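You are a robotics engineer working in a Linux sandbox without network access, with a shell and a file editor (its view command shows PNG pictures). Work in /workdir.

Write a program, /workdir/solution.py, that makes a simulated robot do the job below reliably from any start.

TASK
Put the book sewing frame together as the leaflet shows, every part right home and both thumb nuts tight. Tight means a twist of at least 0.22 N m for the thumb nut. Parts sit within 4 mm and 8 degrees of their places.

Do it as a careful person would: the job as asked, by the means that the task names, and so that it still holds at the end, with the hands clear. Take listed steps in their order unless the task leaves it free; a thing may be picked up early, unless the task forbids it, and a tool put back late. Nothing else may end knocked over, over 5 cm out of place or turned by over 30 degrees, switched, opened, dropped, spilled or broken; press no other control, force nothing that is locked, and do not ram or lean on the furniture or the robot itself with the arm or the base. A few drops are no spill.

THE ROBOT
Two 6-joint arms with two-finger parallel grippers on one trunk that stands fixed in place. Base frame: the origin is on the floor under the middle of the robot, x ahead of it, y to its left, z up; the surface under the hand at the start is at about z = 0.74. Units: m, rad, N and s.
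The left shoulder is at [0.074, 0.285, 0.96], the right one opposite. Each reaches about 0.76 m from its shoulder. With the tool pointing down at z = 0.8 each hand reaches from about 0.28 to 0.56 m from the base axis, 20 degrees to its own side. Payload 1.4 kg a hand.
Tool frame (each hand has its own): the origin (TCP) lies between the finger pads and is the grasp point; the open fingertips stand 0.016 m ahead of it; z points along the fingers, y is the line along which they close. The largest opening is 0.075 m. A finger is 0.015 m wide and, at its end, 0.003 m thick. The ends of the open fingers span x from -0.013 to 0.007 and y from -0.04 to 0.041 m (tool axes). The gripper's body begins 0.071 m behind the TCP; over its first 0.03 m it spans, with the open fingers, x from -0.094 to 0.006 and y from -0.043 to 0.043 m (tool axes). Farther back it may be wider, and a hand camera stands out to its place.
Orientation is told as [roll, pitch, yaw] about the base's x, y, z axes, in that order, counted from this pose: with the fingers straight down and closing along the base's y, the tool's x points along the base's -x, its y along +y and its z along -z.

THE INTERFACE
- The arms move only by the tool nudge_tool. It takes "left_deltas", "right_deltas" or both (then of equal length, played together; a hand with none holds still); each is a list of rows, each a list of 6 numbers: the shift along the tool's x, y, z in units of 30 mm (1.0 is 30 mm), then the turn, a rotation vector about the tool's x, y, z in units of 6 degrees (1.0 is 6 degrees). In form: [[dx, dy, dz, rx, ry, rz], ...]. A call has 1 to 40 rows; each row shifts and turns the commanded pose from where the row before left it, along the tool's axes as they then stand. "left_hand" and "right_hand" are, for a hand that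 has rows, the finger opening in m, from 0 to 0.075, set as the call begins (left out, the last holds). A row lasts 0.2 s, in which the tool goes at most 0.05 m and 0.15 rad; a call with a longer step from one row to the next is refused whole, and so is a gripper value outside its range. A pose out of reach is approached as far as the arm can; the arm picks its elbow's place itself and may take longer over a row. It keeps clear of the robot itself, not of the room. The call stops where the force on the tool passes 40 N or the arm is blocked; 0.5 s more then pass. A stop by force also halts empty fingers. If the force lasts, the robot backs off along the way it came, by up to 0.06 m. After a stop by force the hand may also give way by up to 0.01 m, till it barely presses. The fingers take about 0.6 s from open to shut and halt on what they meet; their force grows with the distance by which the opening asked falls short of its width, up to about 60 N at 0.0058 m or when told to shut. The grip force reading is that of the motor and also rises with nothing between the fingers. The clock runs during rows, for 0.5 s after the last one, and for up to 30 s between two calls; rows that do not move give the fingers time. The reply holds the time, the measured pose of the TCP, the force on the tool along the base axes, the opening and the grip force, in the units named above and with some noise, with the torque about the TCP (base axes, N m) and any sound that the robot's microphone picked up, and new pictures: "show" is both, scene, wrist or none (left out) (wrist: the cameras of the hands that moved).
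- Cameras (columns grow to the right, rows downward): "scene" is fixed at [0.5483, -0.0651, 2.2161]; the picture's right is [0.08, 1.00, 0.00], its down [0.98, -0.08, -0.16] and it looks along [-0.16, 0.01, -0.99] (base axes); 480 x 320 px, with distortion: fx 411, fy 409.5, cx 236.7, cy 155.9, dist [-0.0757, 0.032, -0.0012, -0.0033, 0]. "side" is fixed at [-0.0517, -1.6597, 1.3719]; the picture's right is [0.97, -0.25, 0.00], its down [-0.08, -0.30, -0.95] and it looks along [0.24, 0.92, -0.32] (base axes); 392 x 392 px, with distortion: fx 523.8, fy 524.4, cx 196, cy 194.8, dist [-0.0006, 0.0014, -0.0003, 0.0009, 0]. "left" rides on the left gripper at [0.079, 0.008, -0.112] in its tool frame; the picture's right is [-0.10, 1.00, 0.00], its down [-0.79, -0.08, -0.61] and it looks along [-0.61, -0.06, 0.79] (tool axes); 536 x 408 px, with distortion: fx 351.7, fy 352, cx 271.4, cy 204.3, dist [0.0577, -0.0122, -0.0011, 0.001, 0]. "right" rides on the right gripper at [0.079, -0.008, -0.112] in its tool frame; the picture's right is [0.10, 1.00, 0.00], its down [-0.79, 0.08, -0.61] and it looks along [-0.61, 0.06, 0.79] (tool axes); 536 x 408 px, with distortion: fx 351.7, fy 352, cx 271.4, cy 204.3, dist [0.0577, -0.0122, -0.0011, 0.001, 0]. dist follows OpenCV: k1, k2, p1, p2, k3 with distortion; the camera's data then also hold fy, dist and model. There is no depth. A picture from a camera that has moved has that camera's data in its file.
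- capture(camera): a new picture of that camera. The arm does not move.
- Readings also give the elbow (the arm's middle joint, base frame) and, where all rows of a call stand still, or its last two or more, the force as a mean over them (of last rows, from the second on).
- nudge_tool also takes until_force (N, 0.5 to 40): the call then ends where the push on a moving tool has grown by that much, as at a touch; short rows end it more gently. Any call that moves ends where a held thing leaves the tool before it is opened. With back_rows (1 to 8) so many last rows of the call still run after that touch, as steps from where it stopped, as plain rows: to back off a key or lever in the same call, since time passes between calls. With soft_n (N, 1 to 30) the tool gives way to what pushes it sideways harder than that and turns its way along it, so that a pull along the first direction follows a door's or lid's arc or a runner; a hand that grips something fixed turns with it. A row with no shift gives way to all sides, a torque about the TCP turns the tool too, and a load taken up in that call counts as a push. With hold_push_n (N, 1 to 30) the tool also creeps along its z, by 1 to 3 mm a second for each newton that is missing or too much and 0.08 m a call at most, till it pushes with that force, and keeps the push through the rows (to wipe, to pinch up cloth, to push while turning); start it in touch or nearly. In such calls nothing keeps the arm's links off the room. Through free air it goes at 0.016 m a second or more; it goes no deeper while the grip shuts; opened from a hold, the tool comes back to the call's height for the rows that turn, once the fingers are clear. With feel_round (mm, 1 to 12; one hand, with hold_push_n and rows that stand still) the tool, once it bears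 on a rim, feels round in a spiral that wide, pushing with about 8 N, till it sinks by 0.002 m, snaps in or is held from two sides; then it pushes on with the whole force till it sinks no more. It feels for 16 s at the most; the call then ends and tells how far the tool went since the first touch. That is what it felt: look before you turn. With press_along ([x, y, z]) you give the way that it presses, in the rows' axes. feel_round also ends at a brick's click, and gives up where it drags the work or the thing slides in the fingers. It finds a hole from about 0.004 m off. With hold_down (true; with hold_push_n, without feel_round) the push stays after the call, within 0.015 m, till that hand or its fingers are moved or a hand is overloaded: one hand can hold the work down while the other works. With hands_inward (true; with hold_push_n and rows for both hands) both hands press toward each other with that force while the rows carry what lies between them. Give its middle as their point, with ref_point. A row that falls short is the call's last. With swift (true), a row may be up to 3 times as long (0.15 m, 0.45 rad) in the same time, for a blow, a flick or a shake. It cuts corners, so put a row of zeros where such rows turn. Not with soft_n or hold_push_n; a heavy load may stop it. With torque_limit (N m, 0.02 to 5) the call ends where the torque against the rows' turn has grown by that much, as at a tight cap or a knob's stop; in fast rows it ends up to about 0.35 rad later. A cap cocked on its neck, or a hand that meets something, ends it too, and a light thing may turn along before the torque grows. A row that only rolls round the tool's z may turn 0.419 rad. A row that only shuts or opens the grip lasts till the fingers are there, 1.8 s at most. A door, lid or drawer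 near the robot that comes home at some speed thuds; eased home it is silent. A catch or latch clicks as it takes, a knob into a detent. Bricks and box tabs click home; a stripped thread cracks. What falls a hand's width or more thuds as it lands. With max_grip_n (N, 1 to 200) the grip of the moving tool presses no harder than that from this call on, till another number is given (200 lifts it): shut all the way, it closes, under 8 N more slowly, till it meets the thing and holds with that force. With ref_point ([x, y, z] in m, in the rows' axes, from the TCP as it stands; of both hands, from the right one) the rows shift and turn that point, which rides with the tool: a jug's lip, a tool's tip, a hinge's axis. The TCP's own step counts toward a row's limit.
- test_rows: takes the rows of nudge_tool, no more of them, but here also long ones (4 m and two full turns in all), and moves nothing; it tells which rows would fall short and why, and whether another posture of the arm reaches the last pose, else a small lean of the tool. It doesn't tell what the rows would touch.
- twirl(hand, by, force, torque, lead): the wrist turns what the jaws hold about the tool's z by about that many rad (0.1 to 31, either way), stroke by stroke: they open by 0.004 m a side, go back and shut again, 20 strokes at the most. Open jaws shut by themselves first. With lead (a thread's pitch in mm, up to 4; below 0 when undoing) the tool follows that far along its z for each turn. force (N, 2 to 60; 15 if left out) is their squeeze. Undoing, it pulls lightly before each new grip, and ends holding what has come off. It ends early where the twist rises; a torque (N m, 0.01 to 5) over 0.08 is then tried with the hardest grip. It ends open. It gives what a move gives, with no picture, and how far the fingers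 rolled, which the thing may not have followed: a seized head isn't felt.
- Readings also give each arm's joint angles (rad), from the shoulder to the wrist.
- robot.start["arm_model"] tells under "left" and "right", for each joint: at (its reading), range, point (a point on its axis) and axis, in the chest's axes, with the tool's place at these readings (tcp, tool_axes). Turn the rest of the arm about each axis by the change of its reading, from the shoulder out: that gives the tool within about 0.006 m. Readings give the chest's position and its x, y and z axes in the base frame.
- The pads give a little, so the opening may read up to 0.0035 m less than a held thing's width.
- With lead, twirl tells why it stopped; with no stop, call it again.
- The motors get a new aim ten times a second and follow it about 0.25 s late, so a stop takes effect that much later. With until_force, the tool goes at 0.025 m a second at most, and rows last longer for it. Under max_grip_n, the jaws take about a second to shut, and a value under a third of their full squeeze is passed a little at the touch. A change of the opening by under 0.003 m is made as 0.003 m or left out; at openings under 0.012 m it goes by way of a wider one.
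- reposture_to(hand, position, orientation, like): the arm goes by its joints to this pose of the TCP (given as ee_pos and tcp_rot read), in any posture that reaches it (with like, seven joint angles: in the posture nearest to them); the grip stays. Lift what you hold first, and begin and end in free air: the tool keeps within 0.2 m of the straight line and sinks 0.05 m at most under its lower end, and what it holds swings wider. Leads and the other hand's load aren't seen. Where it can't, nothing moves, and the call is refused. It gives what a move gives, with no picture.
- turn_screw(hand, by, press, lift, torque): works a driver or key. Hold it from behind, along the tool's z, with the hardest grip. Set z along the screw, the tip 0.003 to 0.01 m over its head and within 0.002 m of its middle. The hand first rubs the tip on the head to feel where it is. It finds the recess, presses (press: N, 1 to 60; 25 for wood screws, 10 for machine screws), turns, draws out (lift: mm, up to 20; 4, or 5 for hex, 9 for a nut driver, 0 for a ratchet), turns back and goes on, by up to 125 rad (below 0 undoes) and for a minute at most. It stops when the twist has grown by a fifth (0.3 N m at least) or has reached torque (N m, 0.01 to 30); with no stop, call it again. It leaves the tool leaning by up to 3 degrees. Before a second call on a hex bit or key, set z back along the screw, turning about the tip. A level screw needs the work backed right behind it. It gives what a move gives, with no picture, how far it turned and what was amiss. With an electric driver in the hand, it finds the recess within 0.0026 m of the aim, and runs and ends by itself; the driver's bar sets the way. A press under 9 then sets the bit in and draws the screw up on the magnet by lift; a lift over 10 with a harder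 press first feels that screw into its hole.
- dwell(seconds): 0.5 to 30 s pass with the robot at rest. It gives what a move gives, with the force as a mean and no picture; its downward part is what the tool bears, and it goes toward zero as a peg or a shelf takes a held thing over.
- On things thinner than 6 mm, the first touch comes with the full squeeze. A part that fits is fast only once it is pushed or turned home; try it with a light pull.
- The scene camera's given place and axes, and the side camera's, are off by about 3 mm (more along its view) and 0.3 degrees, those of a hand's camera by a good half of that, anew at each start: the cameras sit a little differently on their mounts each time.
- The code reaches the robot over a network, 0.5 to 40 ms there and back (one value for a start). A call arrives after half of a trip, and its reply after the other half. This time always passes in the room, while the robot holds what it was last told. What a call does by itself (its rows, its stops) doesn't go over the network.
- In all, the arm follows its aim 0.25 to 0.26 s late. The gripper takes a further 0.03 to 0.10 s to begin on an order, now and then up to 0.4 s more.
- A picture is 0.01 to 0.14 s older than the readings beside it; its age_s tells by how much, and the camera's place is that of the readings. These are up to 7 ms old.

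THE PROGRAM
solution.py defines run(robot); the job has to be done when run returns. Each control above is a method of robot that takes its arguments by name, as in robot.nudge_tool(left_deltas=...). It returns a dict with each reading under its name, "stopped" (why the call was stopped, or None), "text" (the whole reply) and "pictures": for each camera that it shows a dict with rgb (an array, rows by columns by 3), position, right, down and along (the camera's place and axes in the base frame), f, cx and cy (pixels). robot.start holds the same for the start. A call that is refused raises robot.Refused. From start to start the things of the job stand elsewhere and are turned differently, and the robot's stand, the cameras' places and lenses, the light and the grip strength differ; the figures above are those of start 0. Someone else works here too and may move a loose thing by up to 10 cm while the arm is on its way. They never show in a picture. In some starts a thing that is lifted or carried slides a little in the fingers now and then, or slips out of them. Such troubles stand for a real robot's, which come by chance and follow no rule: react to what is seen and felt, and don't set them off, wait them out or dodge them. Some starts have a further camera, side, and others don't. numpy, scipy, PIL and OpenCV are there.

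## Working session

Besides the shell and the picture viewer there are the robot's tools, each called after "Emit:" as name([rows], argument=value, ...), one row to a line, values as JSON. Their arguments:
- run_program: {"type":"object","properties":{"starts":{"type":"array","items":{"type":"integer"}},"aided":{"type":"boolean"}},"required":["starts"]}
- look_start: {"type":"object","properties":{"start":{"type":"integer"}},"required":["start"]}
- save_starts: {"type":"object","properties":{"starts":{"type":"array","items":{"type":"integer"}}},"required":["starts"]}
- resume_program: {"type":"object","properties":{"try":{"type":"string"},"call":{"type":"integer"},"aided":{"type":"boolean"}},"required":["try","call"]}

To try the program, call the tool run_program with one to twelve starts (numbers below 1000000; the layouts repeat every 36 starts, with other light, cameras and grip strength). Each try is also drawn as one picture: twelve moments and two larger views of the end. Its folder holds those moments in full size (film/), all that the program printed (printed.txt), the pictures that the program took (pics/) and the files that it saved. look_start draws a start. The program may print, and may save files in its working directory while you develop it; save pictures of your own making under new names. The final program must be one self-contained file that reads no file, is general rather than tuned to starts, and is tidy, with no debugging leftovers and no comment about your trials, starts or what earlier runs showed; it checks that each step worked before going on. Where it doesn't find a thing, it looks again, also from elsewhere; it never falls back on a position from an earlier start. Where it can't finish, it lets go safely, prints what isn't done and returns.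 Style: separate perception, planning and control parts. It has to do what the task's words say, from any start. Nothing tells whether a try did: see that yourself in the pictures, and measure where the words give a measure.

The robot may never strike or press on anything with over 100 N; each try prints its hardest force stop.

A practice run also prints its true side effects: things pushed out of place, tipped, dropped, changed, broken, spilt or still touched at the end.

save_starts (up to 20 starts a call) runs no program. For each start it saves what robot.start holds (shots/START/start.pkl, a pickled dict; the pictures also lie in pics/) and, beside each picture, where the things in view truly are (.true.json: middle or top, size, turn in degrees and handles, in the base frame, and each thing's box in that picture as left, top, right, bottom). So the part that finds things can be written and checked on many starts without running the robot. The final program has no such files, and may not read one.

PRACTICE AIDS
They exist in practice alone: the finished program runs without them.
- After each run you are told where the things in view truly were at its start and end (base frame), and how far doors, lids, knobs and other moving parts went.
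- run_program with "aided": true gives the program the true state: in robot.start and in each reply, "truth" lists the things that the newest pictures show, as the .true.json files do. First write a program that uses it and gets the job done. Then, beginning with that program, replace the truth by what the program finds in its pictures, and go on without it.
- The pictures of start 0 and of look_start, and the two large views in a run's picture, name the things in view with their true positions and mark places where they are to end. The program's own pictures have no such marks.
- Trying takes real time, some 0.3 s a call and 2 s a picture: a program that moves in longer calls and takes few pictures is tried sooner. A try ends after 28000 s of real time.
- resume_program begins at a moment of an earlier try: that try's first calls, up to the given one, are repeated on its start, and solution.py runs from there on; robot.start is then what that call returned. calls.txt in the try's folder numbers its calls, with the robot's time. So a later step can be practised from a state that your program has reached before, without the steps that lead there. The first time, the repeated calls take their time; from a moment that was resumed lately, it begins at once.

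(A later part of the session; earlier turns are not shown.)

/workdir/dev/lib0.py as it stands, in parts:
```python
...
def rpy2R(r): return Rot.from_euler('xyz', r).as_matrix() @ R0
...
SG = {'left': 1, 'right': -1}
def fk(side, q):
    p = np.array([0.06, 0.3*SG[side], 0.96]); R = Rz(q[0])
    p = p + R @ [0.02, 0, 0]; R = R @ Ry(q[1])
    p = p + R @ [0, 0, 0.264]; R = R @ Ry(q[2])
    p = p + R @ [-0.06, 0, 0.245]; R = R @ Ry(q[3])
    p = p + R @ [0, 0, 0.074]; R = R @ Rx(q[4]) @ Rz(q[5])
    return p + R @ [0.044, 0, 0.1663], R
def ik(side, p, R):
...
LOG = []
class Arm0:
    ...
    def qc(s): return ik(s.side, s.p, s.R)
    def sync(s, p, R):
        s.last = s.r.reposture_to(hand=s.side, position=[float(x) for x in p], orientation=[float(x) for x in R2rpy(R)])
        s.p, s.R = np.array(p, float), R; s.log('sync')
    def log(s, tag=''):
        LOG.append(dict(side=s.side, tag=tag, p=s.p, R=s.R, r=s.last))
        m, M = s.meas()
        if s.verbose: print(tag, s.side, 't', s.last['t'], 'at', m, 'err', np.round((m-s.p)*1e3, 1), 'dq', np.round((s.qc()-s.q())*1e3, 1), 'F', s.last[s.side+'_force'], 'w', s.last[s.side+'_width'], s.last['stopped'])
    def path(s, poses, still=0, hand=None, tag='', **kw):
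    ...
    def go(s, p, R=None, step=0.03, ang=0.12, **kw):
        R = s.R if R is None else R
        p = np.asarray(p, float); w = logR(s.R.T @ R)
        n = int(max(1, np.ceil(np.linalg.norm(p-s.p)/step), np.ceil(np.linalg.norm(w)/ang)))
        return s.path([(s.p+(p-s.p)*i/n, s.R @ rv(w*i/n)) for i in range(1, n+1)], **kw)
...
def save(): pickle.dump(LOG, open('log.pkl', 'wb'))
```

View /workdir/v/a.png

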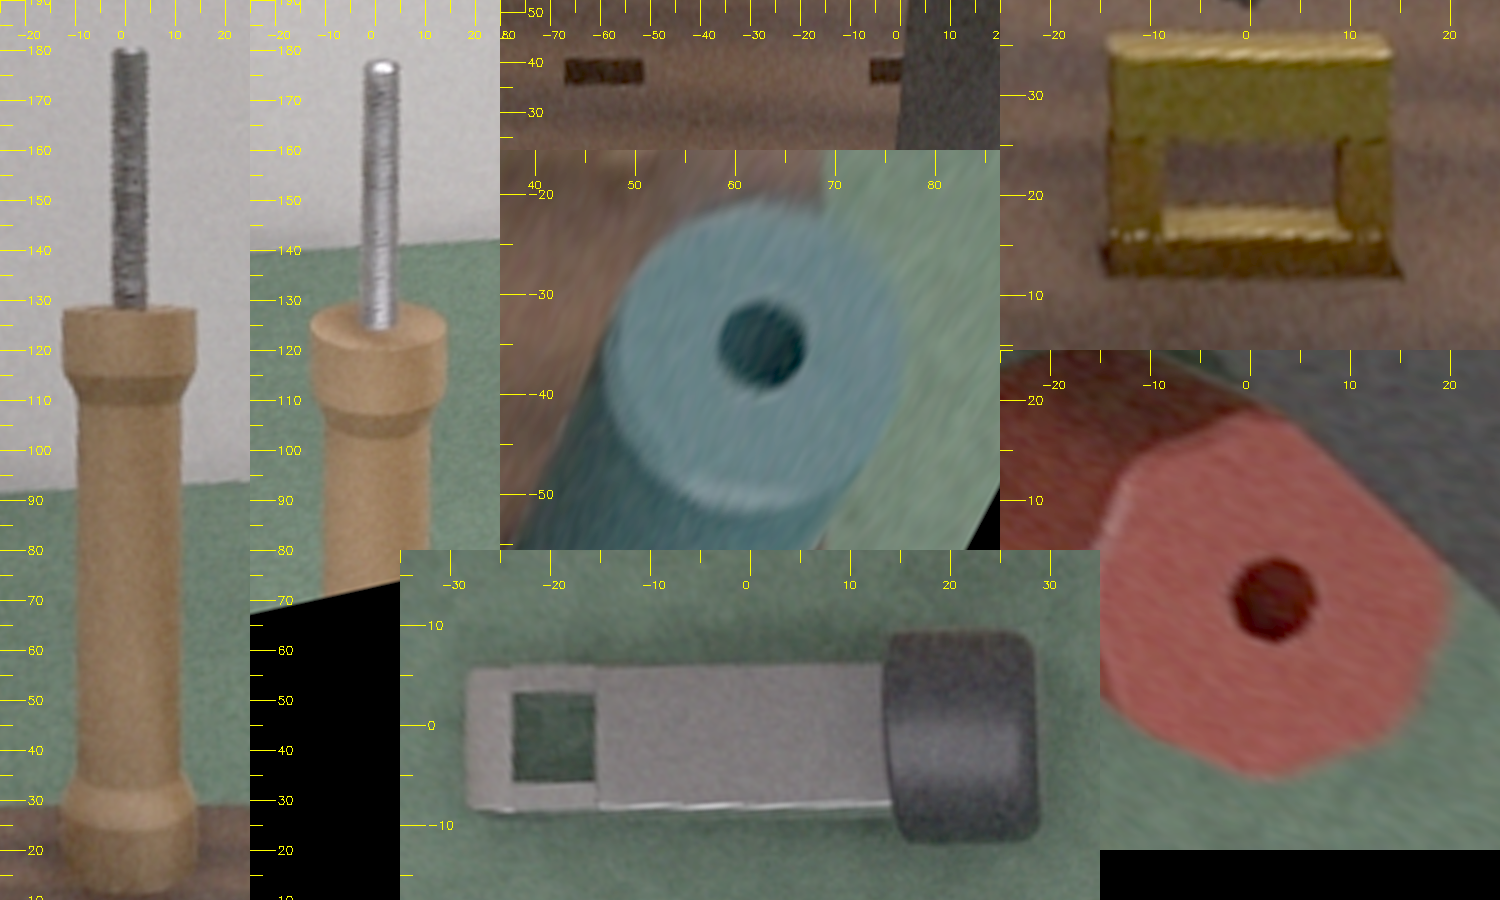

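```bash
cd /workdir
cat > dev/e6.py <<'EOF'
def run(robot):
    rng = np.random.default_rng(0)
    for side in ('right',):
        A = Arm0(robot, side); A.verbose = False
        A.sync([0.40, 0.12*SG[side], 0.86], rpy2R([0, -0.2, 0])); A.go(A.p, still=3)
        q0 = A.qc(); D = np.array([6, 21, 18, 15, 13, 10])*1e-3; B = np.array([0, 0, -4, 0, 0, 0])*1e-3
        for mode in ('step', 'pulse', 'ramp'):
            for i in range(70):
                q = A.q(); s = np.sign(q0-q+rng.normal(size=6)*0.02); a = B+s*(D+rng.uniform(-0.002, 0.02, 6)*(1.5 if mode == 'pulse' else 1))
                if mode == 'step': A.path([fk(side, q+a)], still=1, tag=mode)
                elif mode == 'pulse': A.path([fk(side, q+a), fk(side, q+B)], tag=mode)
                else: A.path([fk(side, q+B+s*D+(a-B-s*D)*k/5) for k in range(6)], still=1, tag=mode)
                LOG[-1].update(q=q, a=a)
    save()
EOF
cat dev/lib0.py dev/e6.py > solution.py
```

```text
(no output)
```

Emit:
run_program(starts=[2], aided=true)

```text
start 2: the program ran to its end; ended at 266 s after 212 calls; force stops 0; side effects: none; picture: runs/009_start2/film.png
truly, at the start (base frame, m): frame bed middle [0.493, -0.008, 0.753], turned -85.0 degrees; tape anchor middle [0.435, 0.315, 0.773], turned -90.0 degrees; tape hanger middle [0.652, 0.327, 0.747], turned 36.0 degrees; tape anchor middle [0.435, 0.255, 0.773], turned -90.0 degrees; tape hanger middle [0.599, 0.22, 0.747], turned -78.0 degrees; tape anchor middle [0.439, -0.363, 0.773], turned -94.0 degrees; tape hanger middle [0.703, -0.413, 0.747], turned 153.0 degrees; tape anchor middle [0.444, -0.303, 0.773], turned -94.0 degrees; tape hanger middle [0.586, -0.251, 0.747], turned 62.0 degrees; upright middle [0.51, 0.377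, 0.84], turned -90.0 degrees; height collar middle [0.437, 0.377, 0.778], turned -90.0 degrees; upright middle [0.51, -0.43, 0.84], turned -94.0 degrees; height collar middle [0.437, -0.425, 0.778], turned -94.0 degrees; crossbar middle [0.315, -0.001, 0.748], turned -74.0 degrees; thumb nut middle [0.348, 0.236, 0.749], turned -171.0 degrees; thumb nut middle [0.307, -0.288, 0.749], turned 22.0 degrees
truly, at the end (base frame, m): frame bed middle [0.493, -0.008, 0.753], turned -85.0 degrees; tape anchor middle [0.435, 0.315, 0.773], turned -90.0 degrees; tape hanger middle [0.652, 0.327, 0.747], turned 36.0 degrees; tape anchor middle [0.435, 0.255, 0.773], turned -90.0 degrees; tape hanger middle [0.599, 0.22, 0.747], turned -78.0 degrees; tape anchor middle [0.439, -0.363, 0.773], turned -94.0 degrees; tape hanger middle [0.703, -0.413, 0.747], turned 153.0 degrees; tape anchor middle [0.444, -0.303, 0.773], turned -94.0 degrees; tape hanger middle [0.586, -0.251, 0.747], turned 62.0 degrees; upright middle [0.51, 0.377, 0.84], turned -90.0 degrees; height collar middle [0.437, 0.377, 0.778], turned -90.0 degrees; upright middle [0.51, -0.43, 0.84], turned -94.0 degrees; height collar middle [0.437, -0.425, 0.778], turned -94.0 degrees; crossbar middle [0.315, -0.001, 0.748], turned -74.0 degrees; thumb nut middle [0.348, 0.236, 0.749], turned -171.0 degrees; thumb nut middle [0.307, -0.288, 0.749], turned 22.0 degrees
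```

```bash
cd /workdir/dev; cat > p6.py <<'EOF'
from lib0 import *
import glob
L=pickle.load(open(sorted(glob.glob('../runs/*/log.pkl'))[-1],'rb'))
im=np.full((660,1440,3),255,np.uint8)
for m,mode in enumerate(('step','pulse','ramp')):
    E=[e for e in L if e['tag']==mode]
    for j in range(6):
        ox,oy=120+240*j,110+220*m
        for k in range(-40,41,10):
            cv2.line(im,(ox+int(k*2.3),oy-100),(ox+int(k*2.3),oy+100),(200,200,200) if k else (0,0,0))
            if abs(k)<=20: cv2.line(im,(ox-110,oy+k*5),(ox+110,oy+k*5),(200,200,200) if k else (0,0,0))
        for e in E:
            s=e['side'];q=ik(s,e['r'][s+'_ee_pos'],rpy2R(e['r'][s+'_tcp_rot']))
            cv2.circle(im,(ox+int(e['a'][j]*2300),oy-int((q-e['q'])[j]*5000)),2,(0,0,255),-1)
cv2.imwrite('../v/a.png',im)
EOF
python3 p6.py
```

```text
(no output)
```

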